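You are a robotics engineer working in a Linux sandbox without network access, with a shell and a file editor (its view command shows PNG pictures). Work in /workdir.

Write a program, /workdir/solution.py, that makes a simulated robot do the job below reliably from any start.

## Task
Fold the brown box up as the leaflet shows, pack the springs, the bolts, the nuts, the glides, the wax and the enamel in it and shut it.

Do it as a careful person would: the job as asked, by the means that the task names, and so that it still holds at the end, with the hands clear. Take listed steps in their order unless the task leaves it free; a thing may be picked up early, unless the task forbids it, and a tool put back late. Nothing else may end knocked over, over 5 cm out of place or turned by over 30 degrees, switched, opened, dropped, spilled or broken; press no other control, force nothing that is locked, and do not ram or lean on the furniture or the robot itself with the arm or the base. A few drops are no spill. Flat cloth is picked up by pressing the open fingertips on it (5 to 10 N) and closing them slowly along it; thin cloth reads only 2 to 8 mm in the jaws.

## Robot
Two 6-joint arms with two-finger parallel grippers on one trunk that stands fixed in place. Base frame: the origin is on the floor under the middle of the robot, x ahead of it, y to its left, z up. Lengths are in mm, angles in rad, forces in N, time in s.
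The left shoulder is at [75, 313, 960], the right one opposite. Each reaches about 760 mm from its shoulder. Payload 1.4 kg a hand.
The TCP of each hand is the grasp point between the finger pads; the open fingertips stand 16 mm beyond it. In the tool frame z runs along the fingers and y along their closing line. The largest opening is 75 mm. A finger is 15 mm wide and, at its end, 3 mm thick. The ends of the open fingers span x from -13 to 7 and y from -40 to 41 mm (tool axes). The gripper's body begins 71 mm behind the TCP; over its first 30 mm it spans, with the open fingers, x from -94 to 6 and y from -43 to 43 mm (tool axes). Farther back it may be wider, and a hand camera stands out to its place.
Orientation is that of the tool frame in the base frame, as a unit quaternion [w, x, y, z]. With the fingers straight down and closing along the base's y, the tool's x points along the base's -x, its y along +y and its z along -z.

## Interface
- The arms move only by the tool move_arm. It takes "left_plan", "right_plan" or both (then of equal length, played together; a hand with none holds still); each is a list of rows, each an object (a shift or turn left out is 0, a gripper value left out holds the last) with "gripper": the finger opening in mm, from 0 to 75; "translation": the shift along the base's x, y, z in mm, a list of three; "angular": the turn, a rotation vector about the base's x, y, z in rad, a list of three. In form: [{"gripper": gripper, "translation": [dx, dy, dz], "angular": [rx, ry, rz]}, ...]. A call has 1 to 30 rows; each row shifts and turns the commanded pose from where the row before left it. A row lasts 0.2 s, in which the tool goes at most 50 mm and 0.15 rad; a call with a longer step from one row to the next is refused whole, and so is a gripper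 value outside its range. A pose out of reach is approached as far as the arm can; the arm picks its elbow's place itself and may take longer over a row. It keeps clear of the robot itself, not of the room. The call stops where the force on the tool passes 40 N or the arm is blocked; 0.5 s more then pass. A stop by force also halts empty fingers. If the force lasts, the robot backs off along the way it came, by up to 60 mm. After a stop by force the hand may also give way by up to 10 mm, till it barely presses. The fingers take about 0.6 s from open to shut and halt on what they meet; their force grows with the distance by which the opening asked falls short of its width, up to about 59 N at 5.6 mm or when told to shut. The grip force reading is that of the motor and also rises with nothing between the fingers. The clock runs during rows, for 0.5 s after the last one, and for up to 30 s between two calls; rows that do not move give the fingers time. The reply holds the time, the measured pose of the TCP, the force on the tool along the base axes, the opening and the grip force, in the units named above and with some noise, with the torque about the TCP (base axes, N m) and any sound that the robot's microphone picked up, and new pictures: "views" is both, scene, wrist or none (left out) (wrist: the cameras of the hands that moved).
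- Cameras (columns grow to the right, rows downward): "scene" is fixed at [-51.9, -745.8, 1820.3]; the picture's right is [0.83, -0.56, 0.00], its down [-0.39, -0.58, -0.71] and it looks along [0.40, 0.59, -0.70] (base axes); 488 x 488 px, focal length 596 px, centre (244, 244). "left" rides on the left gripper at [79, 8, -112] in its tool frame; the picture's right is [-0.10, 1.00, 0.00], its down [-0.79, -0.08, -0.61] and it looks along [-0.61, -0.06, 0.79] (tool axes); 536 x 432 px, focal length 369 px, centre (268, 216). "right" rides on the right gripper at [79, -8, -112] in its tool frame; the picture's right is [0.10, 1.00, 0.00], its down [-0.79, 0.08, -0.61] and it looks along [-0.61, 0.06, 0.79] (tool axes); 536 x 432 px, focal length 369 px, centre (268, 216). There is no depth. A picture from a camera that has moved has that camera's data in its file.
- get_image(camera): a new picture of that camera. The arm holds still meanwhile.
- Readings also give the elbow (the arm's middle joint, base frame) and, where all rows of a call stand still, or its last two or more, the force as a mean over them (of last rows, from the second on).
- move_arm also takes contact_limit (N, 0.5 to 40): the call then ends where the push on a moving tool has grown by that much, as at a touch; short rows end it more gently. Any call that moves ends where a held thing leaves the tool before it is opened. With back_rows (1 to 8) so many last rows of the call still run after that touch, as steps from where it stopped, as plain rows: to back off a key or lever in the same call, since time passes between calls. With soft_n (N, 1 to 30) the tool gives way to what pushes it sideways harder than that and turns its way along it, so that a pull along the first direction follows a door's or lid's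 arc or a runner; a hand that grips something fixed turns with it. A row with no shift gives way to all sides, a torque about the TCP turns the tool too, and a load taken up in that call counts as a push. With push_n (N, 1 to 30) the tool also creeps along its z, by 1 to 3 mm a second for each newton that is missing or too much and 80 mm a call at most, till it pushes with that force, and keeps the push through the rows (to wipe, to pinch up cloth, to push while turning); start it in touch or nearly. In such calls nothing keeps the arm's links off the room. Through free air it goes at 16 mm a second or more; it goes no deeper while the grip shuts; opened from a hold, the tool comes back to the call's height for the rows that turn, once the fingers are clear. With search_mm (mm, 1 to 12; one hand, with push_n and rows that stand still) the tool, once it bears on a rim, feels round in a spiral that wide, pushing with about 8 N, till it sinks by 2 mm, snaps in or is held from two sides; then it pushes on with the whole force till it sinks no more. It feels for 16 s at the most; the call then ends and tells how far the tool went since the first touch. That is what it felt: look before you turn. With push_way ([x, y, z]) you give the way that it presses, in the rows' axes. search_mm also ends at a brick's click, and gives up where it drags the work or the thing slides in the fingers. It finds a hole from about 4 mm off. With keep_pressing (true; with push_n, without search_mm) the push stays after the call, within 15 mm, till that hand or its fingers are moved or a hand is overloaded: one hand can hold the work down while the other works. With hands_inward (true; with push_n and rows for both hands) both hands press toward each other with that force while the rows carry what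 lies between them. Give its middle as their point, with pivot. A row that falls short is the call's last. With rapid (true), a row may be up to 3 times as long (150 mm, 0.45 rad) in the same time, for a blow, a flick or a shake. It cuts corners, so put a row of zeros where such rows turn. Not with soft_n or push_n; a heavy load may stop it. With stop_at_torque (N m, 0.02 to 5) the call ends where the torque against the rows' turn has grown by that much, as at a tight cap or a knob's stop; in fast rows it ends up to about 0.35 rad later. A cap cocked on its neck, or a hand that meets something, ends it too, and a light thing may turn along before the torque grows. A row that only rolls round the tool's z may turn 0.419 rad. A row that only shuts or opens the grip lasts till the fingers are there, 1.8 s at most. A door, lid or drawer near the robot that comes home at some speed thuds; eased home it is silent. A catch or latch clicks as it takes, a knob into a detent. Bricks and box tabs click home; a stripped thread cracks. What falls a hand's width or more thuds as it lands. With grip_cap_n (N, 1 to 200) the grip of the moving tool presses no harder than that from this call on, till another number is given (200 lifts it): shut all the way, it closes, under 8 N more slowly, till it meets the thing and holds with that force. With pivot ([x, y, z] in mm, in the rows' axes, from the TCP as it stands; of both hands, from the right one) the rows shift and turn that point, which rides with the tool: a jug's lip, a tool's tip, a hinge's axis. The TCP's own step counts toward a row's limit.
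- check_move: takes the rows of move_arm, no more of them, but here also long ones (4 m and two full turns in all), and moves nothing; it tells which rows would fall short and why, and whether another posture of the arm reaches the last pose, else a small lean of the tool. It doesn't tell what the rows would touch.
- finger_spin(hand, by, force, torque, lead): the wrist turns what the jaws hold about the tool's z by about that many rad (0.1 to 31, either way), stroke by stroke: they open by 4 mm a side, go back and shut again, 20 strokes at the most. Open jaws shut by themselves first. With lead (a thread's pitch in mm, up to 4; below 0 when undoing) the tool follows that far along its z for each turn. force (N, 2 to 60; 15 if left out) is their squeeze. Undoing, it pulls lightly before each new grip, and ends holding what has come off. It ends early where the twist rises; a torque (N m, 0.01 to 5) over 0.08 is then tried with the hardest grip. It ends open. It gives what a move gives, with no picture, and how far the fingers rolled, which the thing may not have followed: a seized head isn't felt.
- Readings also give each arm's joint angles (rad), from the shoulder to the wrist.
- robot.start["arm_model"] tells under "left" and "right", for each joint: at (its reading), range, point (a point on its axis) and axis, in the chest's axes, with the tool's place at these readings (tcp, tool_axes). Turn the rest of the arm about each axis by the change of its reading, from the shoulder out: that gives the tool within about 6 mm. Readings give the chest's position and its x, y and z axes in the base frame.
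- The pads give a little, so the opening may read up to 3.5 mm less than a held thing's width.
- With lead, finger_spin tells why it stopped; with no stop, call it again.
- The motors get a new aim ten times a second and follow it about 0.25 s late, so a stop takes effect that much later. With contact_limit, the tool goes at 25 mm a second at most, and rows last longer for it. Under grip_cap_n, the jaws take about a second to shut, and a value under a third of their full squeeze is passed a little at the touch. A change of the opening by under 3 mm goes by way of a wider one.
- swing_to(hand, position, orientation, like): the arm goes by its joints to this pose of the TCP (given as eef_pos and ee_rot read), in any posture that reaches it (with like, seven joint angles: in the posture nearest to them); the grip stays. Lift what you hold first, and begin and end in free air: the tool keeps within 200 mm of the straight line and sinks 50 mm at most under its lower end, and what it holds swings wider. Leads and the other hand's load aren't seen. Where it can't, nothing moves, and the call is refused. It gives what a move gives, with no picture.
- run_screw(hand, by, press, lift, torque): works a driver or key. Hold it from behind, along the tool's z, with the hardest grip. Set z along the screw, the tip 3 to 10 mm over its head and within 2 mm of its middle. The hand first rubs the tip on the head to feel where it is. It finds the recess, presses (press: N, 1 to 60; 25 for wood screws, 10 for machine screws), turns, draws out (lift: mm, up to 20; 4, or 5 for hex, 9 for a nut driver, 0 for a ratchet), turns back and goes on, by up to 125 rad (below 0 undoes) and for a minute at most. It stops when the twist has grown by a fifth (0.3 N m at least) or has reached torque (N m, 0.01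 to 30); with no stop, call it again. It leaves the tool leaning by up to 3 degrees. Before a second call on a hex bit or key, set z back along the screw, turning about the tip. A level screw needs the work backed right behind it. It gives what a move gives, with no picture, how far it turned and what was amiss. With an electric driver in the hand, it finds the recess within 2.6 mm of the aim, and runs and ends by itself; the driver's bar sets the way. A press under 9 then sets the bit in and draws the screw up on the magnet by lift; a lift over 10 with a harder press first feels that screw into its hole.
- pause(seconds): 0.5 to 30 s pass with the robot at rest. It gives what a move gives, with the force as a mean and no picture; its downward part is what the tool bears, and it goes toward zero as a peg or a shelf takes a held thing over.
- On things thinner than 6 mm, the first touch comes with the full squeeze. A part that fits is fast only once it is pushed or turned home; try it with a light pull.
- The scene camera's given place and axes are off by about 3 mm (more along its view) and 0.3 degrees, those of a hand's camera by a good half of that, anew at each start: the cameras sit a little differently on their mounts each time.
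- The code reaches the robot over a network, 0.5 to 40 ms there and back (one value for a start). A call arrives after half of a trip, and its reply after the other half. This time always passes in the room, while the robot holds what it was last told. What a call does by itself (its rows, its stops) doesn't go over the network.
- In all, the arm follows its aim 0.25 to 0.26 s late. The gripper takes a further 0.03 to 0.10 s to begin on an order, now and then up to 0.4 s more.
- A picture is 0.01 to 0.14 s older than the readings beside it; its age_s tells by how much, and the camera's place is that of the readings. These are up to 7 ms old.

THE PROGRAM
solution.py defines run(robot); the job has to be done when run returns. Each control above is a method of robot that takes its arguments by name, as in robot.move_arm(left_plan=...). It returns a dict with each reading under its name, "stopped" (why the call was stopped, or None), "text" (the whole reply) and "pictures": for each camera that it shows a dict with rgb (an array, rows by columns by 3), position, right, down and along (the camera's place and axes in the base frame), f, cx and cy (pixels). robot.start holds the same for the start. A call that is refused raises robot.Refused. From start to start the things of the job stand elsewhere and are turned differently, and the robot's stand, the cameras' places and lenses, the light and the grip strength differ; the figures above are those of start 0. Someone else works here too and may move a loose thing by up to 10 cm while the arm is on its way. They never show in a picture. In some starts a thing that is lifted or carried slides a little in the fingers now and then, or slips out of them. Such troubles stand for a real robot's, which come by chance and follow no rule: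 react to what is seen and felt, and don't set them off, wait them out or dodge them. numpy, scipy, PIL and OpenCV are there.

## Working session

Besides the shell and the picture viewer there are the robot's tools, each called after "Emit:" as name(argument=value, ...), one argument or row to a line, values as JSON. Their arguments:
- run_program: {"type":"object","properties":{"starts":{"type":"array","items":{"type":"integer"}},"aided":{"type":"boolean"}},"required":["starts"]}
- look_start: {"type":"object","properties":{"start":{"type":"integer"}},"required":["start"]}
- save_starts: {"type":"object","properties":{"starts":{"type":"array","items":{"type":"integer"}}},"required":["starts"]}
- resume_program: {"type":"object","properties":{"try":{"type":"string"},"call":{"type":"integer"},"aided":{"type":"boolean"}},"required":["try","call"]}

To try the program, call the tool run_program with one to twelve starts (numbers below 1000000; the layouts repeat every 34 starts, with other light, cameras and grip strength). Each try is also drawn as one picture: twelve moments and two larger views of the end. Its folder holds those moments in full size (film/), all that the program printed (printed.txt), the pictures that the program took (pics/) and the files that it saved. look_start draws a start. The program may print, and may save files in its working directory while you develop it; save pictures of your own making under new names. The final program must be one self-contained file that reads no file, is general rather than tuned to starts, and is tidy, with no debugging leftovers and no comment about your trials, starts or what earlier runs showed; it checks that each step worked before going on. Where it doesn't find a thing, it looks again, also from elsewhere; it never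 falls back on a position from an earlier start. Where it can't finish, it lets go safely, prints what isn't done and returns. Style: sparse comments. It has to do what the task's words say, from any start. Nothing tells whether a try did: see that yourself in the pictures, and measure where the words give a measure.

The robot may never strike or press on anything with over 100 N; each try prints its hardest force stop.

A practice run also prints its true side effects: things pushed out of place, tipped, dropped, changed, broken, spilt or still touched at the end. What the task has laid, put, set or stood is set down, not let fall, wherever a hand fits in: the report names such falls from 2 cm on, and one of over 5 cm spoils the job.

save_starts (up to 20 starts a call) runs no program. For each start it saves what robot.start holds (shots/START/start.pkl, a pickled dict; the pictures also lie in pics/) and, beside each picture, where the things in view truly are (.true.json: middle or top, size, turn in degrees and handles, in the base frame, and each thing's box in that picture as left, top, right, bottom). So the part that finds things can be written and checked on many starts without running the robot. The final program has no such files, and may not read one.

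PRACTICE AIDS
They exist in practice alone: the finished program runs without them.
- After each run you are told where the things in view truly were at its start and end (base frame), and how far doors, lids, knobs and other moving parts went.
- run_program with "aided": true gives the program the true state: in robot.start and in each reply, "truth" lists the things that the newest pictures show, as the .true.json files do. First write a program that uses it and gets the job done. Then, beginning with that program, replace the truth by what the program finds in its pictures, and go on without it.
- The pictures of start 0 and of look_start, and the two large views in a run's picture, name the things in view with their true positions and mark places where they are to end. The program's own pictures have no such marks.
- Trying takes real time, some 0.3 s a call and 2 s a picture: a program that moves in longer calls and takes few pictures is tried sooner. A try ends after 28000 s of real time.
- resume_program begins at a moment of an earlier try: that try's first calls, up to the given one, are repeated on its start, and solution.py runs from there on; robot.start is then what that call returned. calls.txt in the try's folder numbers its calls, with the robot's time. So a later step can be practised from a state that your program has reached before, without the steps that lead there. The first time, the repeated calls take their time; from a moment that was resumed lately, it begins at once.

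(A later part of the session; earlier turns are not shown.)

```bash
cd /workdir/dev; sed -n 1,420p fold.py
```

```text
ACROSS, ON_LID = (150, 125, 100), (100, 125)
# flap: how far from its crease the blank is held, the angle it is bent to, and the least angle it should then keep
BENDS = {'far': (ACROSS, 152, 88), 'near': (ACROSS, 152, 88), 'far wing': (ON_LID, 156, 87), 'near wing': (ON_LID, 156, 87), 'flap': (ON_LID, 130, 65)}
EARS = ('far front ear', 'near back ear', 'near front ear', 'far back ear')
Y = vec(0, 1, 0)
FRONT_TRIES = 3
RAIL = vec(-88.5, 0, -72)


def lowest_corner(R):
    return -6 * np.clip(R[2, 0] * 8, -1, 1)


def between(a, b, n):
    """n ways that lead the fingertips from a to b."""
    start, end = a.tcp() + a.R @ TIP, b.tcp() + b.R @ TIP
    return [Way(start + (end - start) * k, turn(log(b.R @ a.R.T) * k) @ a.R) for k in np.linspace(0, 1, n)]


def ranges(name):
    """Guesses at how work on a flap may have left it: creases with the angles that they can have."""
    if name in ('back', 'lid'):
        return [{'lid': (deg, deg), 'back': (deg // 2, 96)} for deg in (0, 18, 36, 54)] + [{'back': (89, 89), 'lid': (40, 98)}]
    if name == 'front':
        return [{'top': (top, top), 'inner': (inner, inner), 'front': (top // 2, 96)} for top, inner in ((0, 0), (20, 10), (50, 15), (50, 40), (70, 60), (85, 95))]
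    return [{name: (-50 * (name in EARS), 124), **{ear: (-46, 10) for ear in EARS if PARTS[ear][0] == name}}]


def places_on(name):
    """Where along a flap's edge a finger can work."""
    return (0, -25, 25) if name == 'front' else (0, -20, 20, -38, 38) if 'wing' in name else (0, -30, 30, -60, 60)


class Folder(Packer):
    """Folds the blank with one hand while the other holds it down."""

    def hold(self, s, w):
        self.park(OTHER[s])
        self.travel(s, w, grip_cap_n=10)
        self.rig.reach(s, w.slack().by(UP * 8), tol=2, step=25)
        self.rig.go({s: [w.slack(), w]}, step=6, rot=.04, rest=2)

    def unhold(self, s, w):
        self.park(OTHER[s])
        self.rig.go({s: [w.slack(), w.slack().by(UP * 15)]}, step=8, rot=.05)

    def inspect(self, name):
        """Takes a fresh look at a flap with the nearer hand."""
        spot = vec(0, 130, 40) if name in ('back', 'lid') else vec(*crease(self.angle, name)[0][:2], 25)
        s = 'left' if (self.rig.F @ spot + self.rig.o)[1] > 0 else 'right'
        guesses = [{other: limits for other, limits in guess.items() if other == name or other not in EARS or self.angle[other] < 30} for guess in ranges(name)]
        with suppress(Trouble):
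            self.look_at(s, spot, 0, 15, (-35, 0, 150))
            return self.look(s, *guesses)
        self.seek_box()
        self.look_at(s, spot, 30, 15, (-35, 0, 150))
        return self.look(s, *guesses)

    def confirm(self, s, name, held, seen):
        """Ends the work on a flap, and sees it from a better place if the last picture leaves doubt."""
        self.unhold(OTHER[s], held)
        if seen.support[name] < 2.2:
            self.inspect(name)

    def attempt(self, step, name, *args):
        """Carries out a step on a flap; if it breaks off, frees the hands and sees how the flap stands."""
        try:
            step(name, *args)
        except Trouble as why:
            print(f'{name}: {why}')
            self.withdraw()
            self.inspect(name)

    def lean_on(self, s, ways, held, **kw):
        """Moves the working hand while the holding hand takes up half of its sideways push."""
        hands = {s: ways, OTHER[s]: [held.but(force=held.force - w.force * (.5, .5, 0)) for w in ways]}
        for _ in range(6):
            if self.rig.go(hands, **{'step': 6, 'rot': .05, **kw}):
                return
            if not self.rig.slipped:
                break
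            hands = {side: path[-1:] for side, path in hands.items()}
        raise Trouble('a hand was stopped')

    def trace(self, s, way, marks, held, cap=8, bear=8):
        """Follows a path against the card, adding the sideways push that it takes and riding up over what bears too hard."""
        rig, extra, lift = self.rig, vec(0, 0, 0), 0
        for a, b in zip(marks, marks[1:]):
            ways = [way(k).by(UP * lift) for k in np.linspace(a, b, 3)[1:]]
            self.lean_on(s, [w.but(force=w.force + extra) for w in ways], held, step=4, rest=1)
            w = ways[-1]
            rig.show(f'{b:.2f} extra {extra} lift {lift:.1f}', s)  #D
            lag = (w.p - rig.here(s, w.at, True).p) * (1, 1, 0)
            if np.linalg.norm(lag) > 22 or lift > 16:
                raise Trouble('the card does not give')
            total = w.force + extra + .15 * lag
            extra = total * min(1, cap / np.hypot(*total[:2]).clip(.1)) ** vec(1, 1, 0) - w.force
            lift = max(0, lift + (-rig.push(s, w.at)[2] - bear) / 3)
        return w

    def plan_flap(self, name, make, marks, tilts, depths, force, shapes, skip):
        """The working hand, its way for each fold angle and the holding hand's way.

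        make(place, R, tilt) gives the ways on offer; tilts has the cost of each tilt."""
        H, u, _ = crease(self.angle, name)
        axis, placed = np.cross(u, UP), {deg: self.shape(**{name: deg}) for deg in marks}

        def options():
            for s, place, facing, lean, tilt in product(SIGN, places_on(name), (1, -1), (0, -12, 12, -24, 24), tilts):
                way = make(place, swivel(u, lean) @ aim(-UP, axis * facing), tilt)
                path = [(way(deg), placed[deg]) for deg in marks] + [(way(marks[0], 0).by(UP * 100), placed[marks[0]])]
                yield abs(lean) / 6 + tilts[tilt] + abs(place) / 40 + 4 * self.tried.count((name, len(marks), s, place)), s, path, (place, way)

        def spots(payload):
            for depth, across in product(depths, (0, -30, 30, -60, 60)):
                if abs(across - payload[0]) <= 45:
                    yield abs(across - payload[0]) / 8, tuple(np.round(H - u * depth + axis * across + UP * 1.5, 1))
        room, s, (place, way), held = self.planner().pair(options(), spots, [placed[marks[k]] for k in shapes], force, skip=skip)
        print('  plan', name, s, f'room {room:.1f} place', place, 'z', way(0).R[:, 2] * 57, 'x', way(0).R[:, 0], 'hold', held.p, held.R[:, 2] * 57, held.R[:, 0])  #D
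        self.tried.append((name, len(marks), s, place))
        return s, way, held

    def raise_edge(self, name, depths, top=32, force=8):
        """Lifts a flat flap by its cut edge. The finger leans ahead of the card, or the edge would slip off its tip."""
        rig, (H, u, _) = self.rig, crease(self.angle, name)
        axis = np.cross(u, UP)
        L, ahead, end = (109.5, 2, 'inner') if name == 'front' else (span(name), -5, name)

        def make(place, R0, tilt):
            def way(deg, f=force, down=0, bite=2.5):
                edge = H + axis * place + swivel(axis, deg) @ (L * u + 1.5 * UP)
                at = (lowest_corner(R0), -np.sign(R0[:, 1] @ u) * (2.5 + .21 * bite), 16 - bite)
                return Way(edge, swivel(axis, max(tilt, deg + ahead)) @ R0, 0, -u * f - UP * down, at)
            return way
        s, way, held = self.plan_flap(name, make, (0, top), {6: 0, 12: 2, 18: 7, 24: 14}, depths, 20, (0,), [name, 'top', 'inner'])
        self.hold(OTHER[s], held)
        self.travel(s, way(0).by(u * 7), grip_cap_n=10)
        self.look(s)
        for push in (force, force + 1.5, force + 3):
            Q, t = self.shape()[end]
            bite = np.clip((Q @ (H + L * u + 1.5 * UP) + t)[2] - .5, 2.5, 9)
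            start = np.degrees(np.arcsin((bite - 2.5) / L))
            rig.reach(s, way(start, 0, 0, bite).by(u * 7 + UP * 6), step=20)
            self.lean_on(s, [way(start, 0, down, bite).by(u * 6) for down in (0, 3)], held, step=3, rest=2)
            rig.show('down', s)  #D
            self.lean_on(s, [way(start, push + 1, 3, bite)], held, rest=3)
            rig.show('push', s)  #D
            stages = np.linspace(start, top, 4)
            for a, deg in zip(stages, stages[1:]):
                self.lean_on(s, [way(k, push, 0, bite) for k in ((a + deg) / 2, deg)], held, step=3, rot=.03, rest=2)
                rig.show(f'{deg:.0f}', s)  #D
                if (rig.here(s, rig.goal[s].at, True).p - way(deg).p) @ u < -12:
                    self.lean_on(s, [way(deg, 0).by(UP * 15), way(deg, 0).by(UP * 15 + u * 14)], held)
                    self.look(s)
                    break
            else:
                rig.wait(8)
                back = [way(deg * k, f * push, 0, bite) for k, f in ((.8, .6), (.6, .3), (.45, 0))]
                self.lean_on(s, back + [back[-1].by(u * 12), back[-1].by(u * 14 + UP * 25)], held, step=5, rot=.04)
                self.angle[name] = 11 if name == 'front' else 15
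                self.look(s, {name: (9, 21)})
                self.angle[name] = max(self.angle[name], 9)
                break
        self.unhold(OTHER[s], held)

    def fold_over(self, name, depths, final, least):
        """Pushes a raised flap up and over, far enough for it to spring back to upright."""
        (H, u, _), first = crease(self.angle, name), self.angle[name]
        axis, L = np.cross(u, UP), span(name)
        bite = min(15, L * np.sin(np.radians(first)) - 1.5)

        def make(place, R0, tilt):
            x, face, flat = lowest_corner(R0), -np.sign(R0[:, 1] @ u), 102 + tilt

            def way(deg, f=1):
                Q, R = swivel(axis, deg), swivel(axis, tilt) @ R0
                force = f * np.interp(deg, (45, 70, 100, 150), (5.5 + tilt / 6, 5, 4, 3.5)) * (Q @ UP if deg > 90 else -u)
                if deg > flat:
                    return Way(H + axis * place + Q @ ((L - np.interp(deg - flat, (5, 30), (bite, 15))) * u - 1.5 * UP), R, 0, force, (x, face * 3, 16))
                return Way(H + axis * place + Q @ (L * u - 1.5 * UP), R, 0, force, (x, face * (3 + .21 * bite), 16 - bite))
            return way
        s, way, held = self.plan_flap(name, make, (first, 90, final), {0: 0, 8: 2.5, 16: 5.5, 24: 9}, depths, 18, (1, 2), [name])
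        self.hold(OTHER[s], held)
        self.travel(s, way(first).by(u * 9), grip_cap_n=10)
        self.look(s)
        goal = final
        for _ in range(3):
            reached = self.bend(s, name, way, goal, held)
            seen = self.look(s, *ranges(name))
            if not 50 < self.angle[name] < least or seen.support[name] < 1.5:
                break
            goal = min(reached + min(final - self.angle[name] / .6, 14), final + 16)
        self.confirm(s, name, held, seen)

    def bend(self, s, name, way, final, held):
        """Drives a flap to an angle and dwells there, pushing harder while it lags. Gives the angle reached."""
        rig, (H, u, _) = self.rig, crease(self.angle, name)
        deg = now = reached = self.angle[name]
        outside = way(deg, 0).by(u * 9 + UP)
        rig.reach(s, [outside.by(UP * 40), outside], step=20, tol=1.5)
        self.lean_on(s, [way(deg, 0), way(deg)], held, rest=1)
        extra, dwell = 0, [8, 4, 2, 1]
        for _ in range(22):
            was, deg = deg, np.clip(now + 13, deg, min(final, deg + (14 if deg < 115 else 10)))
            ways = [way(k) for k in ((was + deg) / 2, deg)]
            self.lean_on(s, [w.but(force=w.force + unit(w.force) * extra) for w in ways], held, step=4, rest=1 + (deg > 115))
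            w = ways[-1]
            if deg == final and (w.p - rig.here(s, w.at, True).p) @ unit(w.force) < 2:
                rig.wait(dwell.pop())
            tip = rig.here(s, w.at, True).p
            lag = (w.p - tip) @ unit(w.force)
            now = deg - np.degrees(lag / np.hypot((tip - H) @ u, tip[2] - H[2])) if deg > 90 else deg
            reached = max(reached, now)
            rig.show(f'{deg:.0f} now {now:.0f} extra {extra:.1f}', s)  #D
            if not dwell or lag < -24:
                break
            extra = np.clip(extra + lag * np.interp(deg, (110, 150), (.2, .55)), -2.5 * (deg > 125), 8)
        peek(self, s, name)  #D
        clear = way(90, 0).by(u * 14)
        if lag < -24:
            self.lean_on(s, [rig.here(s).by(UP * 70), clear.by(UP * 55)], held, step=10)
        else:
            self.lean_on(s, [way(k, (k - 90) / 90) for k in np.linspace(deg - 8, 90, 5)] + [clear, clear.by(UP * 55)], held, step=10)
        self.angle[name] = max(.6 * reached, self.angle[name])
        return reached

    def fold_ear(self, name, final):
        rig, (_, hinge, u, _) = self.rig, PARTS[name]
        m, n, start = np.sign(hinge[0]), u[1], -56
        shape_at = lru_cache(None)(lambda deg: self.shape(**{name: deg}))

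        def options():
            for s, yaw, (tilt, toward) in product(SIGN, range(0, 360, 30), [(0, 0), *product((15, 30), (45, 90, 135, 180))]):
                R = swivel(np.cross(level(toward) * (-m, -n, 0), UP), tilt) @ aim(-UP, level(yaw))

                def way(deg, f=1, R=R):
                    # the ear's corner must not come into the gap between the fingers
                    lean = max(0, shape_at(deg)[name][0] @ u @ R[:, 2] / R[2, 2])
                    spot = m * np.interp(deg, (90, final), (130, 113)), hinge[1] + n * (49 - 22 * lean)
                    return touching(shape_at(deg), name, spot, R, f * max(deg, 0) / 100)
                path = [(way(deg), shape_at(deg)) for deg in (final, 115, 90, 10, start)]
                high = np.average([w.p[2] for w, _ in path], weights=(4, 0, 2, 3, 0)) - 20
                yield high / 3.5 + tilt / 20 + 3 * self.tried.count((name, s, yaw)), s, path, (yaw, way)
        spots = [(0, (x, -n * y, 3)) for x in (0, -m * 40) for y in (0, 40)]
        room, s, (yaw, way), held = self.planner().pair(options(), lambda _: spots, [shape_at(90), shape_at(final)], 18, skip=[name], clear_of_tip=0)
        self.tried.append((name, s, yaw))
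        print('  plan', name, s, f'room {room:.1f} z', way(0).R[:, 2] * 57, 'x', way(0).R[:, 0], 'contact', vec(way(10).p[2], way(90).p[2], way(final).p[2]), 'hold', held.p, held.R[:, 2] * 57, held.R[:, 0])  #D
        self.hold(OTHER[s], held)
        self.travel(s, way(start), grip_cap_n=10)
        self.look(s)
        shape_at.cache_clear()
        rig.reach(s, way(start), step=20, tol=2)
        rig.show('pre', s)  #D
        self.lean_on(s, [way(deg) for deg in np.linspace(start, final, 16)[1:]], held, rest=2)
        rig.show('over', s)  #D
        rig.wait(12)
        peek(self, s, name)  #D
        self.lean_on(s, [way(deg, max(0, deg - 90) / 60) for deg in np.linspace(final - 10, 70, 8)] + [way(70, 0).by(UP * 70)], held, step=10)
        self.angle[name] = 87
        self.confirm(s, name, held, self.look(s, *ranges(name)))

    def seat_side(self, side):
        """Presses on the top edge of an ear till it stands on the floor, which brings its side wall upright."""
        rig, m = self.rig, np.sign(PARTS[side][1][0])

        def options():
            for s, (end, n), facing, tilt in product(SIGN, (('front', 1), ('back', -1)), (1, -1), (0, -15, 15)):
                name = f'{side} {end} ear'

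                def way(deg, name=name, n=n, R=ry(np.radians(tilt)) @ aim(-UP, (0, facing, 0))):
                    Q, t = self.shape(**{side: deg})[name]
                    return Way(Q @ (m * 152.8, n * 122, 1.5) + t, R, 0)
                yield abs(tilt) / 5 + abs(self.angle[name] - 90) / 3, s, [(way(91), self.shape(**{side: 91}))], way
        found = self.planner().best(options())
        if not found:
            raise Trouble('no room for the hand')
        *_, s, _, way = found[0]
        print('  plan seat', side, found[0][:4])  #D
        self.park(OTHER[s])
        self.travel(s, way(self.angle[side]), grip_cap_n=10)
        self.look(s)
        above, down = way(self.angle[side]), way(91)
        rig.reach(s, above.by(UP * 6), tol=1.5, step=20)
        rig.go({s: [above, down.but(force=(0, 0, -5))]}, step=3, rest=3)
        rig.wait(6)
        rig.show('seated', s)  #D
        peek(self, s, side)  #D
        rig.go({s: [down, down.by(UP * 15), down.by(UP * 50)]}, step=8)
        self.look(s, {side: (60, 100)})

    def roll_front(self, name):
        """Pushes the raised inner wall up and over the ears; the outer finger takes the front wall along, and the jaws shut on both."""
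        rig = self.rig
        front, bend = self.angle['front'], self.angle['top'] + self.angle['inner']
        if front + bend < 40:
            front, bend = min(front, 10), np.clip(bend, 0, 2)
        Q, t = self.shape(front=front, top=bend, inner=0)['inner']
        bite = min(16, (Q @ (0, 206.3, 0) + t)[2] - 4) if bend < 60 else 16
        # front wall, both top creases, tilt, opening, the fingertip's distance from the edge, push along y and z
        marks = np.array([(front, bend, 10, 0, bite, -2, 0), (front + 12, bend + 12, 18, 0, bite, -3, 0), (55, 16, 28, 0, bite, -2, 1),
                          (90, 14, 30, 0, bite, -2, 0), (90, 30, 30, 32, 16, -3, -1), (89, 50, 32, 60, 16, -3, -2), (88, 72, 32, 56, 16, -2, -3),
                          (88, 92, 28, 48, 16, -2, -4), (90, 114, 12, 44, 16, -1, -4), (90, 134, 0, 36, 16, -1, -3), (90, 148, -11, 32, 16, -1, -1)], float)
        # a wall that is already bent over is taken up again with open jaws
        first, run_up = (6, 45) if bend > 60 else (0, 9)
        if not first:
            marks[:, :2] = np.clip(marks[:, :2], marks[0, :2], (91, 148))

        def shape_at(k):
            a, b = [np.interp(k, range(len(marks)), marks[:, i]) for i in (0, 1)]
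            top = min(max(b / 2, b - 12), 90)
            return self.shape(front=a, top=top, inner=b - top)

        def make(place, R0):
            face = -np.sign(R0[1, 1])

            def way(k):
                _, _, tilt, grip, depth, fy, fz = [np.interp(k, range(len(marks)), c) for c in marks.T]
                R, (Q, t) = rx(-np.radians(tilt)) @ R0, shape_at(k)['inner']
                grip = 4 * round(grip / 4)
                if np.degrees(np.arctan2(Q[2, 1], Q[1, 1])) % 360 < 102 - tilt:
                    return Way(Q @ (place, 206.3, 0) + t, R, grip, (0, fy, fz), (lowest_corner(R0), face * (grip / 2 + 3 + .21 * depth), 16 - depth))
                return Way(Q @ (place, 206.3 - depth, -1.5) + t, R, grip, (0, fy, fz), (lowest_corner(R0), face * (grip / 2 + 1.5), 14.5))
            return way

        def options():
            for s, place, facing, lean in product(SIGN, (0, -25, 25), (1, -1), (0, -12, 12, -24, 24)):
                way = make(place, swivel(Y, lean) @ aim(-UP, (facing, 0, 0)))
                yield abs(lean) / 6 + abs(place) / 10, s, [(way(k), shape_at(k)) for k in (first, max(first, 3), 6, 10)], way
        spots = [(0, (x, y, 3)) for x in (0, -30, 30) for y in (-45, -20)]
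        room, s, way, held = self.planner().pair(options(), lambda _: spots, [self.shape(front=90, top=90, inner=0)], 20, skip=['inner', 'top', 'front'])
        print('  plan roll', s, f'room {room:.1f} z', way(0).R[:, 2] * 57, 'x', way(0).R[:, 0], way(0).p, 'hold', held.p, held.R[:, 2] * 57, held.R[:, 0])  #D
        self.hold(OTHER[s], held)
        self.travel(s, way(first).by(Y * run_up), height=130, grip_cap_n=30)
        self.look(s)
        rig.reach(s, way(first).slack().by(Y * run_up), step=20, tol=1.5)
        rig.sounds.clear()
        end = self.trace(s, way, np.r_[first:6:.5, 6:10.1:.25], held)
        peek(self, s, name)  #D
        self.lock_front(s, end.p[0], rx(np.radians(-11)) @ end.R, held)
        self.unhold(OTHER[s], held)

    def lock_front(self, s, x, upright, held):
        """Shuts the jaws on the front wall and the inner wall and presses them down till the tabs click."""
        rig = self.rig

        def astride(lean, width):
            return Way((x, 97.8, 55), rx(np.radians(lean)) @ upright, 0, at=(0, np.sign(upright[1, 1]) * width / 2, -16))
        for squeeze in (4, 10):
            self.lean_on(s, [astride(13, 28).but(grip=30)], held, rest=2)
            self.lean_on(s, [astride(13, 24)], held, rest=6, grip_cap_n=25)
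            rig.show(f'shut {rig.last[s + "_grip_width"]}', s)  #D
            if rig.last[s + '_grip_width'] < 1:
                raise Trouble('the wall is not between the jaws')
            self.lean_on(s, [astride(1 + 12 * k, 9 + 15 * k) for k in np.linspace(1, 0, 9)[1:]], held, rest=2)
            rig.show(f'rolled {rig.last[s + "_grip_width"]}', s)  #D
            self.lean_on(s, [astride(1, 9)], held, rest=8, grip_cap_n=squeeze)
            self.lean_on(s, [astride(1, 9).by(-UP * 8)], held, step=2, rest=2)
            rig.show('down', s)  #D
            peek(self, s, 'front')  #D
            if not self.locked():
                self.press_top(s, astride(1, 9).by(-UP * 6), held)
            if self.locked():
                break
        free = astride(0, 9).but(grip=30)
        self.lean_on(s, [free], held, rest=3)
        self.lean_on(s, [free.by(UP * 45), free.by(UP * 70).but(grip=0)], held, step=15)
        self.angle.update(front=90, top=85, inner=95)
        self.look(s, *([] if self.locked() else ranges('front')))
        if self.angle['front'] > 80 and self.angle['inner'] > 70:
            for place in (x,) if self.locked() else (x, -45, 25):
                top = Way((place, 92.9, 56.5), upright, 0)
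                rig.reach(s, top.by(UP * 6))
                self.lean_on(s, [top, top.but(force=(0, 0, -15))], held, step=2, rest=5)
                rig.show('press', s)  #D
                self.lean_on(s, [top, top.by(UP * 12)], held)

    def press_top(self, s, start, held):
        """Leans the hand over, its jaws astride the walls, till the gripper's body presses the wall top down."""
        rig, m = self.rig, -np.sign(start.R[0, 0])
        leans = [Way((m * 40, 93, 57), swivel(Y, m * deg) @ aim(-UP, (-m, 0, 0)), 0, at=RAIL) for deg in (28, 26, 24)]
        w = next((v for v in leans if rig.joints(s, v, 1)[2] > .1), leans[-1])
        over = [v.but(grip=12) for v in between(start, w.by(UP * 9), 6)]
        self.lean_on(s, over, held, step=8, rest=2)
        rig.show('over', s), peek(self, s, 'front')  #D
        for force in (20, 32):
            if not self.locked():
                self.lean_on(s, [w, w.but(force=(0, -2, -force))], held, step=3, rest=5, grip_cap_n=4)
                rig.show(f'pressed {rig.last[s + "_grip_width"]}', s), peek(self, s, 'front')  #D
        self.lean_on(s, [w] + over[::-1], held, step=8)

    def locked(self):
        return self.rig.sounds.count('click') >= 2

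    def on_front_wall(self):
        """The left hand's press on the top of the front wall, leaning out of the lid's way."""
        def options():
            for place, facing, lean in product((0, -35, 35), (1, -1), (0, -12, 12, -24, 24)):
                R0 = ry(np.radians(lean)) @ aim(-UP, (facing, 0, 0))
                w = Way((place, 92.5, 56.6), rx(np.radians(-25)) @ R0, 0, (0, -4, -20), (lowest_corner(R0), np.sign(R0[1, 1]) * 3, 16))
                tuck = Way((place, 80, 62), rx(np.radians(-10)) @ R0, 0)
                yield abs(lean) / 6 + abs(place) / 20, 'left', [(w, {}), (tuck, {})], (w, R0)
        found = self.planner().best(options())
        if not found:
            raise Trouble('no room for the left hand')
        *_, cloud, (w, R0) = found[0]
        return w, R0, cloud

    def best_beside(self, options, cloud, **kw):
        """The best of the options for one hand, given the points that the other arm takes up."""
        found = self.planner().best(options, beside=cloud, **kw)
        if not found:
            raise Trouble('no room for the right hand')
        print('  plan beside', found[0][:3])  #D
        return found[0][-1]

    def lift_lid(self, name, top=70):
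        """Lifts the lid by a wing, far enough for it to stay off the board, while a finger on the contents keeps the box down."""
        rig, s = self.rig, 'right'
```

```bash
cd /workdir/dev; sed -n 420,720p fold.py
```

```text
        rig, s = self.rig, 'right'

        def options():
            for facing, lean, tilt in product((1, -1), (0, -8, 8), (0, 10, 20)):
                def way(deg, grip=0, R0=ry(np.radians(lean + self.angle['near wing'] - 90)) @ aim(-UP, (0, facing, 0)), tilt=tilt):
                    Q, t = self.shape(back=deg, lid=0)['near wing']
                    return Way(Q @ (-128, -262, 1.5) + t, rx(-np.radians(tilt * deg / top)) @ R0, grip, at=(0, 0, 8))
                yield abs(lean) / 3, s, [(way(deg), self.shape(back=deg, lid=0)) for deg in (0, top / 2, top)], way
        plans = []
        for item in self.packed.values():
            with suppress(Trouble):
                spot = (*item.c[:2], item.skin()[:, 2].max())
                room, _, way, held = self.planner(item.name).pair(options(), lambda _: [(0, spot)], [self.shape(back=top, lid=0)], 14, skip=['near wing'], clear_of_tip=20)
                plans.append((room - max(spot[1], -20) / 6 - item.tilt() / 3 - (spot[2] > 30) * 4, way, held))
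        if not plans:
            raise Trouble('no room for the hands')
        score, way, held = max(plans, key=lambda plan: plan[0])
        print('  plan lift', f'room {score:.1f} z', way(top).R[:, 2] * 57, 'hold', held.p, held.R[:, 2] * 57, held.R[:, 0])  #D
        self.park(s)
        self.travel('left', held, grip_cap_n=10)
        self.look('left')
        rig.reach('left', held.slack().by(UP * 18), tol=2, step=25)
        held = held.by(UP * self.lower('left', held.slack(), 18))
        rig.go({'left': held}, rest=2)
        rig.show('held', 'left')  #D
        self.travel(s, way(self.angle['back'], 30), grip_cap_n=8)
        self.look(s)
        w = way(self.angle['back'], 30)
        rig.reach(s, backed(w, 35), step=20, tol=2)
        rig.reach(s, w, step=10, tol=2)
        rig.go({s: w.but(grip=0)}, rest=7)
        rig.show(f'grip {rig.last[s + "_grip_width"]}', s)  #D
        if rig.last[s + '_grip_width'] > 1:
            self.lean_on(s, [way(deg) for deg in np.linspace(self.angle['back'], top, 13)[1:]], held, step=12, rot=.06, rest=2)
            rig.wait(8)
            rig.show(f'up {rig.last[s + "_grip_width"]}', s), rig.show('up', 'left')  #D
            self.lean_on(s, [way(deg) for deg in np.linspace(top, top * .6, 5)[1:]], held, step=15, rot=.08, rest=1)
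            w, self.angle['back'] = way(top * .6, 40), .62 * top - 8
        rig.go({s: w}, rest=3)
        rig.go({s: w.by(UP * 70)}, step=20)
        self.unhold('left', held)
        self.travel('left', self.on_front_wall()[0], rest=2)
        self.look('left', {'back': (0, 56)})

    def lid_angle(self):
        """How far the lid's end has come round; 180 is shut."""
        _, y, z = crease(self.angle, 'flap')[0]
        return (np.degrees(np.arctan2(z - 54.6, -96.6 - y)) + 90) % 360 - 90

    def shut_lid(self, name):
        """Pushes the lid up and over with one finger while the other comes to back the box."""
        rig, s = self.rig, 'right'
        held, R0, cloud = self.on_front_wall()

        def options():
            for place, facing, lean in product((0, -20, 20), (1, -1), (0, -12, 12, -24, 24)):
                def way(deg, f=1, x=held.p[0] + place, R0=ry(np.radians(lean)) @ aim(-UP, (facing, 0, 0))):
                    reach, grip = np.interp(deg, (45, 110), (165, 60)), 8 * round(np.interp(deg, (50, 110), (0, 9)))
                    R = rx(np.radians(np.interp(deg, (15, 50, 158, 180), (48, 37, 37, 22)))) @ R0
                    placed = self.shape(back=min(deg, 90), lid=max(deg - 90, 0))
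                    return touching(placed, 'lid', (x, -149.7 - reach), R, f * 200 / (reach + 53 * (deg < 90)), grip=grip)
                yield abs(lean) / 6 + abs(place) / 10, s, [(way(deg), {}) for deg in (8, 60, 90, 120, 160, 180)], way
        way = self.best_beside(options(), cloud)
        self.park(s)
        now = rig.here('left', held.at)
        if np.linalg.norm(now.p - held.p) > 8 or np.linalg.norm(now.R - held.R) > .2:
            self.hold('left', held)
        first = way(8, 0)
        self.travel(s, first.by(-Y * 70), height=80, grip_cap_n=60)
        rig.go({s: [first.by(-Y * 70), first]}, step=20, rest=2)
        for a, b in ((8, 50), (50, 110), (110, 140), (140, 154)):
            if not rig.go({s: [way(deg) for deg in np.linspace(a, b, 10)[1:]]}, step=15, rest=2):
                raise Trouble('the lid does not come over')
            rig.show(f'{b}', s)  #D
        self.tuck(way, held, R0)

    def tuck(self, way, held, R0):
        """The left hand pushes the flap in behind the front wall as the right lowers the lid, then presses the lid home."""
        rig, ahead = self.rig, 0

        def finger(deg, f, out=0):
            hinge = crease({**self.angle, 'back': 90, 'lid': deg - 90}, 'flap')[0]
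            return Way((held.p[0], hinge[1] + 1.5 + out, hinge[2] - 26), rx(np.radians(-10)) @ R0, 0, (0, -f, 0), (lowest_corner(R0), -np.sign(R0[1, 1]) * 3, 16))

        def both(deg, f, out=0, **kw):
            w = way(deg - ahead)
            if not rig.go({'left': finger(deg, f, out), 'right': w.but(force=w.force + (0, f, 0))}, **kw):
                raise Trouble('a hand was stopped')
            rig.show(f'{deg}', 'right'), rig.show(f'{deg}', 'left')  #D

        def gauge(deg):
            self.angle.update(back=90, lid=deg - 90)
            if self.look('left', {'lid': (deg - 102, deg - 78), 'flap': (50, 116)}, loaded=True).share < .5:
                raise Trouble('the lid has not come over')
            return .7 * np.clip(self.lid_angle() - deg, -4, 4)
        rig.go({'left': [held.slack(), held.slack().by((0, 25, 8)), finger(159, 0, 45)]}, step=8, rest=1)
        both(159, 0, 45, step=3, rest=3)
        ahead += gauge(159)
        both(160, 1, 18, step=5, rest=1)
        both(160, 7, step=4, rest=4)
        both(165, 7, step=2, rest=3)
        ahead += max(gauge(165), -2)
        both(168.5, 7, step=2, rest=3)
        both(169.5, 0, 25, step=6, rest=2)
        peek(self, 'left', 'lid')  #D
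        w = way(179 - ahead, 2)
        rig.go({'right': [way(175 - ahead, 2), w]}, step=2, rest=3)
        rig.show('shut', 'right')  #D
        peek(self, 'left', 'lid')  #D
        press = Way((held.p[0], 70, 55.5), R0, 0, (0, 0, -4))
        rig.go({'left': [finger(169.5, 0, 25).by(UP * 25), press.slack().by(UP * 25), press]}, step=5, rest=3)
        rig.show('press', 'left')  #D
        rig.wait(20)
        rig.go({'right': [w.slack(), w.slack().by((0, -15, 15)), w.slack().by((0, -60, 80))]}, step=8)
        self.park('right')
        rig.go({'left': press.slack().by(UP * 20)}, step=8)
        self.angle.update(back=89, lid=91, flap=88)
        self.look_at('left', vec(0, 60, 55), 0, 15, (-35, 0, 150))
        rig.wait(5)
        self.look('left', {}, {'lid': (50, 98)})
        if self.contents_show():
            self.angle.update(back=55, lid=50, flap=75)
            self.look('left', *ranges('lid')[:-1])

    def contents_show(self):
        rig = self.rig
        views = Shot(rig, 'left').view(rig.cal['left']), self.scene_view()
        places = [place for view in views for name in HUES for place, *_ in outlines(view, name, self.board, BOARD_TOP + 20)]
        return any(abs((place - rig.o) @ rig.F).max() < 85 for place in places)

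    def stand_up(self, *names):
        """Raises flaps, then bends them till they stay upright."""
        for again in range(4):
            for name in names:
                if self.angle[name] <= 8:
                    self.attempt(self.raise_edge, name, BENDS[name][0])
            for name in names:
                if 8 < self.angle[name] < BENDS[name][2] - 3 and (again > 1 or min(self.angle[other] for other in names) > 8):
                    self.attempt(self.fold_over, name, *BENDS[name])
        for name in names:
            if self.angle[name] < BENDS[name][2] - 14:
                raise Trouble(f'the {name} does not stay up')

    def in_the_way(self, item, shift):
        """Whether the box, slid by shift, would push an item."""
        foot = item.skin() * (1, 1, 0) + UP * 1.5
        on_lid = within(PARTS['lid'][3], item.c[None])[0]
        return not on_lid and min(panel_gap(foot - shift * k, self.shape()) for k in (.25, .5, .75, 1)) < 4

    def slide_box(self, shift):
        rig, planner = self.rig, self.planner()
        spots = vec(-60, -85, 3), vec(-20, -60, 3), vec(0, -20, 3)
        offers = [(min(room, planner.room(s, w.by(shift), {})[0]) - lean, s, w) for s in SIGN for room, lean, w, _ in planner.holds(s, spots, [self.shape()], 8)]
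        _, s, w = max(offers, key=lambda offer: offer[0])
        self.hold(s, w)
        start, pull = rig.here(s, w.at, True).p, vec(0, 0, 0)
        for k in np.linspace(0, 1, int(np.linalg.norm(shift) / 9) + 3)[1:]:
            rig.go({s: w.by(shift * k).but(force=w.force + pull)}, step=3, rest=2)
            pull += (start + shift * k - rig.here(s, w.at, True).p) * (.2, .2, 0)
            pull *= min(1, 8 / max(np.linalg.norm(pull), .1))
            rig.show(f'drag {pull}', s)  #D
        now = vec(*rig.here(s, w.at, True).p[:2], 3)
        self.unhold(s, w.but(p=now))
        rig.o = rig.o + rig.F @ ((now - start) * (1, 1, 0))

    def draw_near(self, slack):
        """Slides the box on the board to where the arms reach all of it, if it lies farther off than the slack. What is in its way is set aside first."""
        rig, (x, y, z) = self.rig, self.board[0]
        for _ in range(2):
            shift = (vec(np.clip(432, x - 60, x), y, z) - rig.o) @ rig.F
            if np.linalg.norm(shift) < slack:
                return
            print('  plan slide', shift)  #D
            for name, item in self.loose.items():
                if item and self.in_the_way(item.into(rig.o, rig.F), shift):
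                    self.carry(name, LAY_BY['left' if item.c[1] > 0 else 'right'], lambda item, _: not self.in_the_way(item, shift))
            self.slide_box(shift)
            self.seek_box()
            for name, item in self.loose.items():
                if item and panel_gap(item.into(rig.o, rig.F).skin(), self.shape()) < 6:
                    self.locate(name)

    def fold_sides(self):
        """The side with the least room for the hands goes first."""
        self.draw_near(34)
        self.stand_up(*(('near', 'far') if self.rig.o[0] < 425 else ('far', 'near')))

    def fold_ears(self):
        for more in (0, 3, 6, 6):
            for name in EARS:
                if self.angle[name] < 77:
                    self.draw_near(38)
                    self.attempt(self.fold_ear, name, 142 + more)
            for side in ('far', 'near'):
                if self.angle[side] < 72 and max(self.angle[f'{side} {end} ear'] for end in ('front', 'back')) > 60:
                    self.attempt(self.seat_side, side)
                elif self.angle[side] < 72:
                    self.stand_up(side)
        for name in EARS:
            if self.angle[name] < 60:
                raise Trouble(f'the {name} does not stay in')

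    def seat_sides(self):
        for least, side in product((87, 85), ('far', 'near')):
            if self.angle[side] < least:
                self.attempt(self.seat_side, side)

    def fold_front(self):
        for _ in range(FRONT_TRIES):
            self.seat_sides()
            if self.angle['front'] <= 7:
                self.attempt(self.raise_edge, 'front', (140, 115), 36, 6)
            if self.angle['front'] > 7:
                self.attempt(self.roll_front, 'front')
            if self.locked():
                self.angle.update({'front': 90, 'top': 88, 'inner': 92, 'near': 89, 'far': 89, 'near front ear': 90, 'far front ear': 90})
                self.latched = {'front', 'top', 'inner', 'near', 'far', 'near front ear', 'far front ear'}
                return
        raise Trouble('the front wall does not lock')

    def fill(self):
        self.draw_near(20)
        self.pack_all()

    def fold_lid_flaps(self):
        self.stand_up('far wing', 'near wing', 'flap')

    def close(self):
        for _ in range(5):
            if self.lid_angle() < 0:
                self.attempt(self.lift_lid, 'back')
            if self.lid_angle() >= 0:
                self.attempt(self.shut_lid, 'lid')
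            if self.lid_angle() > 176:
                return
        raise Trouble('the lid does not stay shut')
```

```bash
cd /workdir/dev; cat rig3.py plan.py
```

```text
FLEX = vec(0, 0.03, 0.11, 0.33, 0.53, 0)
PLAY = vec(0, 0.11, 0.15, 0.14, 0.12, 0)
MASSES = vec(1.2, 1.0, 0.45, 0.4, 0.7) * 9.81e-3
STIFF = vec(200, 330, 300, 12, 12, 9)
STICK = np.radians([.13, .25, .2, .5, .42, .55])
TIP = vec(0, 0, 16)
UP = vec(0, 0, 1)
OTHER = {'left': 'right', 'right': 'left'}


class Trouble(Exception):
    pass


def true_pose(side, q, x, load=0):
    """Where the tool truly is, given joint readings, the arm's calibration x and outside torques."""
    pts, axes, p, R = chain(side, q)
    cs = np.array([(pts[1] + pts[2]) / 2, (pts[2] + pts[3]) / 2, (pts[3] + pts[4]) / 2, pts[4] + R[:, 2] * 20, pts[4] + R @ vec(5, 0, 70)])
    t = np.zeros(6)
    for j in range(1, 6):
        d = MASSES[j - 1:] @ (cs[j - 1:] - pts[j])
        t[j] = d[0] * axes[j][1] - d[1] * axes[j][0]
    t = t - load
    p, R = fk(side, q + np.radians(x[:6] + FLEX * t + PLAY * np.tanh(t / .05)))
    B = turn(np.radians(x[9:12]))
    o = vec(60, 300 * SIGN[side], 920)
    return B @ (p - o) + o + x[6:9], B @ R


def unit(v):
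    return np.asarray(v, float) / np.linalg.norm(v)


def aim(z, x):
    z = unit(z)
    x = unit(vec(*x) - z * (z @ x))
    return np.array([x, np.cross(z, x), z]).T


def swivel(axis, deg):
    return turn(np.asarray(axis) * np.radians(deg))


def level(deg):
    return vec(np.cos(np.radians(deg)), np.sin(np.radians(deg)), 0)


class Way:
    """A hand's goal: the tool point `at` lies at p, with axes R, and pushes with `force`."""

    def __init__(self, p, R, grip=None, force=(0, 0, 0), at=TIP):
        self.p, self.R, self.grip, self.force, self.at = vec(*p), R, grip, vec(*force), vec(*at)

    def but(self, **kw):
        return Way(**{**self.__dict__, **kw})

    def by(self, d):
        return self.but(p=self.p + d)

    def slack(self):
        return self.but(force=(0, 0, 0))

    def tcp(self):
        return self.p - self.R @ self.at


class Rig:
    """Both arms, moved in a working frame with origin o and axes F."""

    def __init__(self, robot):
        self.robot = robot
        self.last = robot.start
        self.cal = {s: np.zeros(18) for s in SIGN}
        self.o, self.F = vec(0, 0, 0), np.eye(3)
        self.cmd = {s: self.read(s) for s in SIGN}
        self.aim = {s: self.q(s) for s in SIGN}
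        self.drag = {s: np.zeros(6) for s in SIGN}
        self.goal = {}
        self.sounds, self.slipped = [], False
        self.wall = max(leftmost(self.balls('left')) + 20, 510)

    def read(self, s):
        return vec(*self.last[s + '_eef_pos']), quat(self.last[s + '_ee_rot'])

    def q(self, s):
        return np.delete(self.last[s + '_joint angles'], 2)

    def balls(self, s):
        return arm_balls(s, self.q(s), self.last[s + '_grip_width'])

    def strain(self, s):
        return STIFF * (ik(s, *self.cmd[s])[0] - ik(s, *self.read(s))[0] - self.drag[s])

    def here(self, s, at=TIP, loaded=False):
        q = self.q(s)
        p, R = true_pose(s, q, self.cal[s], self.strain(s) if loaded else 0)
        p = p + self.read(s)[0] - fk(s, q)[0]
        return Way(self.F.T @ (p + R @ at - self.o), self.F.T @ R, at=at)

    def push(self, s, at=TIP):
        """The force that the tool exerts, from how far the joints trail their aims."""
        pts, axes, p, R = chain(s, self.q(s))
        doubt = STIFF * np.maximum(STICK, .004)
        J = np.cross(axes, p + R @ at - pts) / 1000
        return self.F.T @ np.linalg.lstsq(J / doubt[:, None], self.strain(s) / doubt, rcond=None)[0]

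    def joints(self, s, w, rounds=3):
        """Joint readings at which the hand is truly at w, the torques for its push, and the margin of reach."""
        R = self.F @ w.R
        p = self.F @ w.tcp() + self.o
        pr, Rr = p, R
        for _ in range(rounds):
            q = ik(s, pr, Rr)[0]
            pts, axes, p0, R0 = chain(s, q)
            tau = (np.cross(p0 + R0 @ w.at - pts, self.F @ w.force) * axes).sum(1) / 1000
            pt, Rt = true_pose(s, q, self.cal[s], tau)
            pr, Rr = p - (pt - p0), R0 @ Rt.T @ R
        q, m = ik(s, pr, Rr)
        return q, tau, m

    def command(self, s, w):
        q, tau, m = self.joints(s, w)
        if m < 0:
            print('  REACH', s, w.p, np.degrees(q), round(m, 2))
        if w is not self.goal.get(s):
            self.drag[s] = np.clip(self.drag[s] + 4 * (q - self.aim[s]), -STICK, STICK)
        self.aim[s], self.goal[s] = q, w
        return fk(s, q + tau / STIFF + self.drag[s])

    def guard(self, stations):
        """Refuses a move on which the arms would come too near each other."""
        now = {s: self.q(s) for s in SIGN}
        least = min(10, ball_gap(*[arm_balls(s, now[s]) for s in SIGN]) - 3)
        for station in stations:
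            then = {**now, **{s: self.joints(s, w, 1)[0] for s, w in station.items()}}
            for k in (.33, .67, 1):
                if ball_gap(*[arm_balls(s, now[s] + k * (then[s] - now[s])) for s in SIGN]) < least:
                    raise Trouble('the arms would meet')
            now = then

    def go(self, goals, step=35, rot=.12, rest=0, views='none', **kw):
        """Moves the hands through their lists of ways; False if the move ended early."""
        goals, self.slipped = {s: g if isinstance(g, list) else [g] for s, g in goals.items()}, False
        plans, passed = {s: [] for s in goals}, {s: [self.cmd[s]] for s in goals}
        count = max(len(g) for g in goals.values())
        self.guard([{s: g[min(k, len(g) - 1)] for s, g in goals.items()} for k in range(count)])
        for k in range(count):
            legs = {}
            for s, g in goals.items():
                w = g[min(k, len(g) - 1)]
                p, R = self.command(s, w)
                legs[s] = p - self.cmd[s][0], log(R @ self.cmd[s][1].T), w.grip
                self.cmd[s] = p, R
            n = int(max(1, *[np.ceil(max(np.linalg.norm(d) / step, np.linalg.norm(a) / rot)) for d, a, _ in legs.values()]))
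            for s, (d, a, grip) in legs.items():
                row = {'translation': (d / n).tolist(), 'angular': (a / n).tolist()}
                plans[s] += [row if grip is None else {**row, 'gripper': float(grip)}] * n
                p, R = passed[s][-1]
                passed[s] += [(p + d * (j + 1) / n, turn(a * (j + 1) / n) @ R) for j in range(n)]
        n = len(plans[s]) + rest
        for i in range(0, n, 30):
            rows = {s + '_plan': (p + [{}] * rest)[i:i + 30] for s, p in plans.items()}
            self.note(self.robot.move_arm(**rows, views=views if i + 30 >= n else 'none', **kw))
            short = [k for k in self.last if 'out of reach' in k]
            if self.last['stopped'] or short:
                print('  STOP', (self.last['stopped'] or '')[:70], [(k, self.last[k]) for k in short])
                if 'blocked' in (self.last['stopped'] or '') and leftmost(self.balls('left')) > self.wall - 45:
                    self.wall = leftmost(self.balls('left')) - 5
                self.slipped = 'held thing' in (self.last['stopped'] or '')
                done = i + int(re.search(r'row (\d+)', self.last['stopped'])[1]) if self.slipped else 0
                for s in SIGN:
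                    self.pin(s, passed[s][min(done, len(passed[s]) - 1)] if self.slipped and s in goals else self.read(s))
                return False
        return True

    def note(self, reply):
        self.last = reply
        self.sounds += re.findall('[a-z]+', str(reply.get('heard', '')))

    def pin(self, s, pose):
        """A stop leaves the commanded pose unknown; a swing to a stated pose close by settles it."""
        for p, R in (pose, self.read(s), (self.read(s)[0] + 3 * UP, self.read(s)[1])):
            try:
                self.note(self.robot.swing_to(hand=s, position=p.tolist(), orientation=np.roll(Rot.from_matrix(R).as_quat(), 1).tolist(), like=self.last[s + '_joint angles']))
            except self.robot.Refused as e:
                print('  refused', s, e)
                continue
            if not self.last['stopped']:
                self.cmd[s] = p, R
                return
        self.cmd[s] = self.read(s)

    def reach(self, s, ways, tol=1., **kw):
        """Goes to a pose in free air and works off what joint friction leaves."""
        ok = self.go({s: ways}, rest=3, **kw)
        w = self.goal[s]
        for _ in range(3):
            if not ok or abs(w.p - self.here(s, w.at).p).max() < tol:
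                break
            e = self.aim[s] - ik(s, *self.read(s))[0]
            fresh = np.where(e * self.drag[s] > 0, self.drag[s] + e, np.sign(e) * STICK * .8)
            self.drag[s] = np.where(abs(e) > vec(1, 1, 1.5, 2.5, 2.5, 5) * 1e-3, fresh, self.drag[s])
            ok = self.go({s: w}, rest=2)
        return ok

    def snap(self, hands, views):
        self.note(self.robot.move_arm(**{s + '_plan': [{}] for s in hands}, views=views))

    def wait(self, seconds):
        self.note(self.robot.pause(seconds=seconds))

    def show(self, label, s):
        g = self.goal[s]
        h = self.here(s, g.at, True)
        print(f'{self.robot.n} {label} {s[0]} at', h.p, 'err', h.p - g.p, np.degrees(log(h.R @ g.R.T)), 'push', self.push(s, g.at))


class Planner:
    """Rates hand poses by the room (mm) that they leave to joint limits, the robot's stand, the wall, the leaflet, the box and loose items."""

    def __init__(self, rig, board, items):
        self.rig, self.board, self.items = rig, board, items

    def room(self, s, w, placed, skip=(), clear_of_tip=34, beside=None):
        rig = self.rig
        q, tau, margin = rig.joints(s, w, 1)
        if margin < 0:
            return margin * 100 - 20, None
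        aimed = q + tau / STIFF
        cloud = arm_balls(s, q, w.grip)
        if w.force.any():
            cloud = np.r_[cloud, arm_balls(s, aimed, w.grip)]
            margin = min(margin, ik(s, *fk(s, aimed))[1])
        stand = (np.hypot(np.maximum(cloud[:, 0] - 162, 0), np.maximum(cloud[:, 2] - 893, 0)) - cloud[:, 3])[cloud[:, 2] > 815].min()
        own = hand_cloud(w.grip)
        hand = own @ w.R.T + w.tcp()
        loose = min([item.gaps(hand).min() for item in self.items if np.linalg.norm(item.c - w.p) < 220], default=99)
        hand = hand[own[:, 2] < 16 - clear_of_tip]
        world = hand @ rig.F.T + rig.o - self.board
        leaflet = (200 + .3 * world[:, 2] - world[:, 0])[abs(world[:, 1]) < 260].min(initial=99)
        room = min(margin * 100, stand - 6, (rig.wall - leftmost(cloud)) / 3, leaflet - 5, loose - 4, hand[:, 2].min() - 3, panel_gap(hand, placed, skip) - 2)
        return room if beside is None else min(room, (ball_gap(cloud, beside) - 12) / 1.5), cloud

    def rate(self, s, path, **kw):
        """Least room along a list of (way, panel frames), and the points that the arm sweeps."""
        least, clouds = 15, []
        for w, placed in path:
            room, cloud = self.room(s, w, placed, **kw)
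            least = min(least, room)
            if cloud is None or least < -5:
                return min(least, -6), None
            clouds.append(cloud)
        return least, np.concatenate(clouds)

    def best(self, options, **kw):
        """options: (cost, side, path, payload); gives the workable ones, best first, with room and swept points."""
        rated = []
        for cost, s, path, payload in sorted(options, key=lambda o: o[0]):
            if len(rated) >= 24 and 15 - cost < sorted(r[0] for r in rated)[-24]:
                break
            room, cloud = self.rate(s, path, **kw)
            if cloud is not None:
                rated.append((room - cost, room, cost, s, cloud, payload))
        return sorted(rated, key=lambda r: -r[0])

    def holds(self, s, spots, shapes, force):
        """Ways of pressing a closed hand on one of the spots, clear of the box in all its shapes."""
        out = []
        for spot in spots:
            away = self.rig.F.T @ (self.rig.F @ spot + self.rig.o - (60, 300 * SIGN[s], 0))
            bearing = np.degrees(np.arctan2(away[1], away[0]))
            for tilt, off in [(0, 0)] + [(t, o) for t in (15, 28, 38, 47) for o in (-70, -35, 0, 35, 70)]:
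                for roll in (-90, -45, 0, 45, 90):
                    R = swivel(np.cross(level(bearing + off), UP), tilt) @ aim(-UP, level(bearing + 180 + roll))
                    if R[2, 0] > .3:
                        continue
                    w = Way(spot, R, 0, (0, 0, -force), (-6 * np.clip(R[2, 0] * 8, -1, 1), 0, 16))
                    room, cloud = self.room(s, w, shapes[0], clear_of_tip=20)
                    if room > 0:
                        hand = hand_cloud(0)
                        hand = hand[hand[:, 2] < -4] @ R.T + w.tcp()
                        room = min(room, 15, *[panel_gap(hand, placed) - 2 for placed in shapes])
                        out.append((room, tilt / 15, w, cloud))
        return out

    def pair(self, options, spots, shapes, force, **kw):
        """The best worker out of the options, with a way for the other hand to hold the blank meanwhile.

        spots(payload) lists (cost, place) for the holding hand."""
        best, known = (-1e9,), {}
        for score, room, cost, s, cloud, payload in self.best(options, **kw)[:24]:
            if score < best[0]:
                break
            for price, spot in spots(payload):
                key = (s, *spot)
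                if score - price < best[0]:
                    continue
                if key not in known:
                    known[key] = self.holds(OTHER[s], [vec(*spot)], shapes, force)
                for space, lean, w, points in known[key]:
                    if min(room, space) - cost - price - lean > best[0]:
                        apart = (ball_gap(cloud, points) - 12) / 1.5
                        least = min(room, space, apart)
                        best = max(best, (least - cost - price - lean - 20 * (least < 0), least, s, payload, w), key=lambda b: b[0])
        if len(best) == 1 or best[1] < -3:
            raise Trouble('no room for the hands')
        return best[1:]
```

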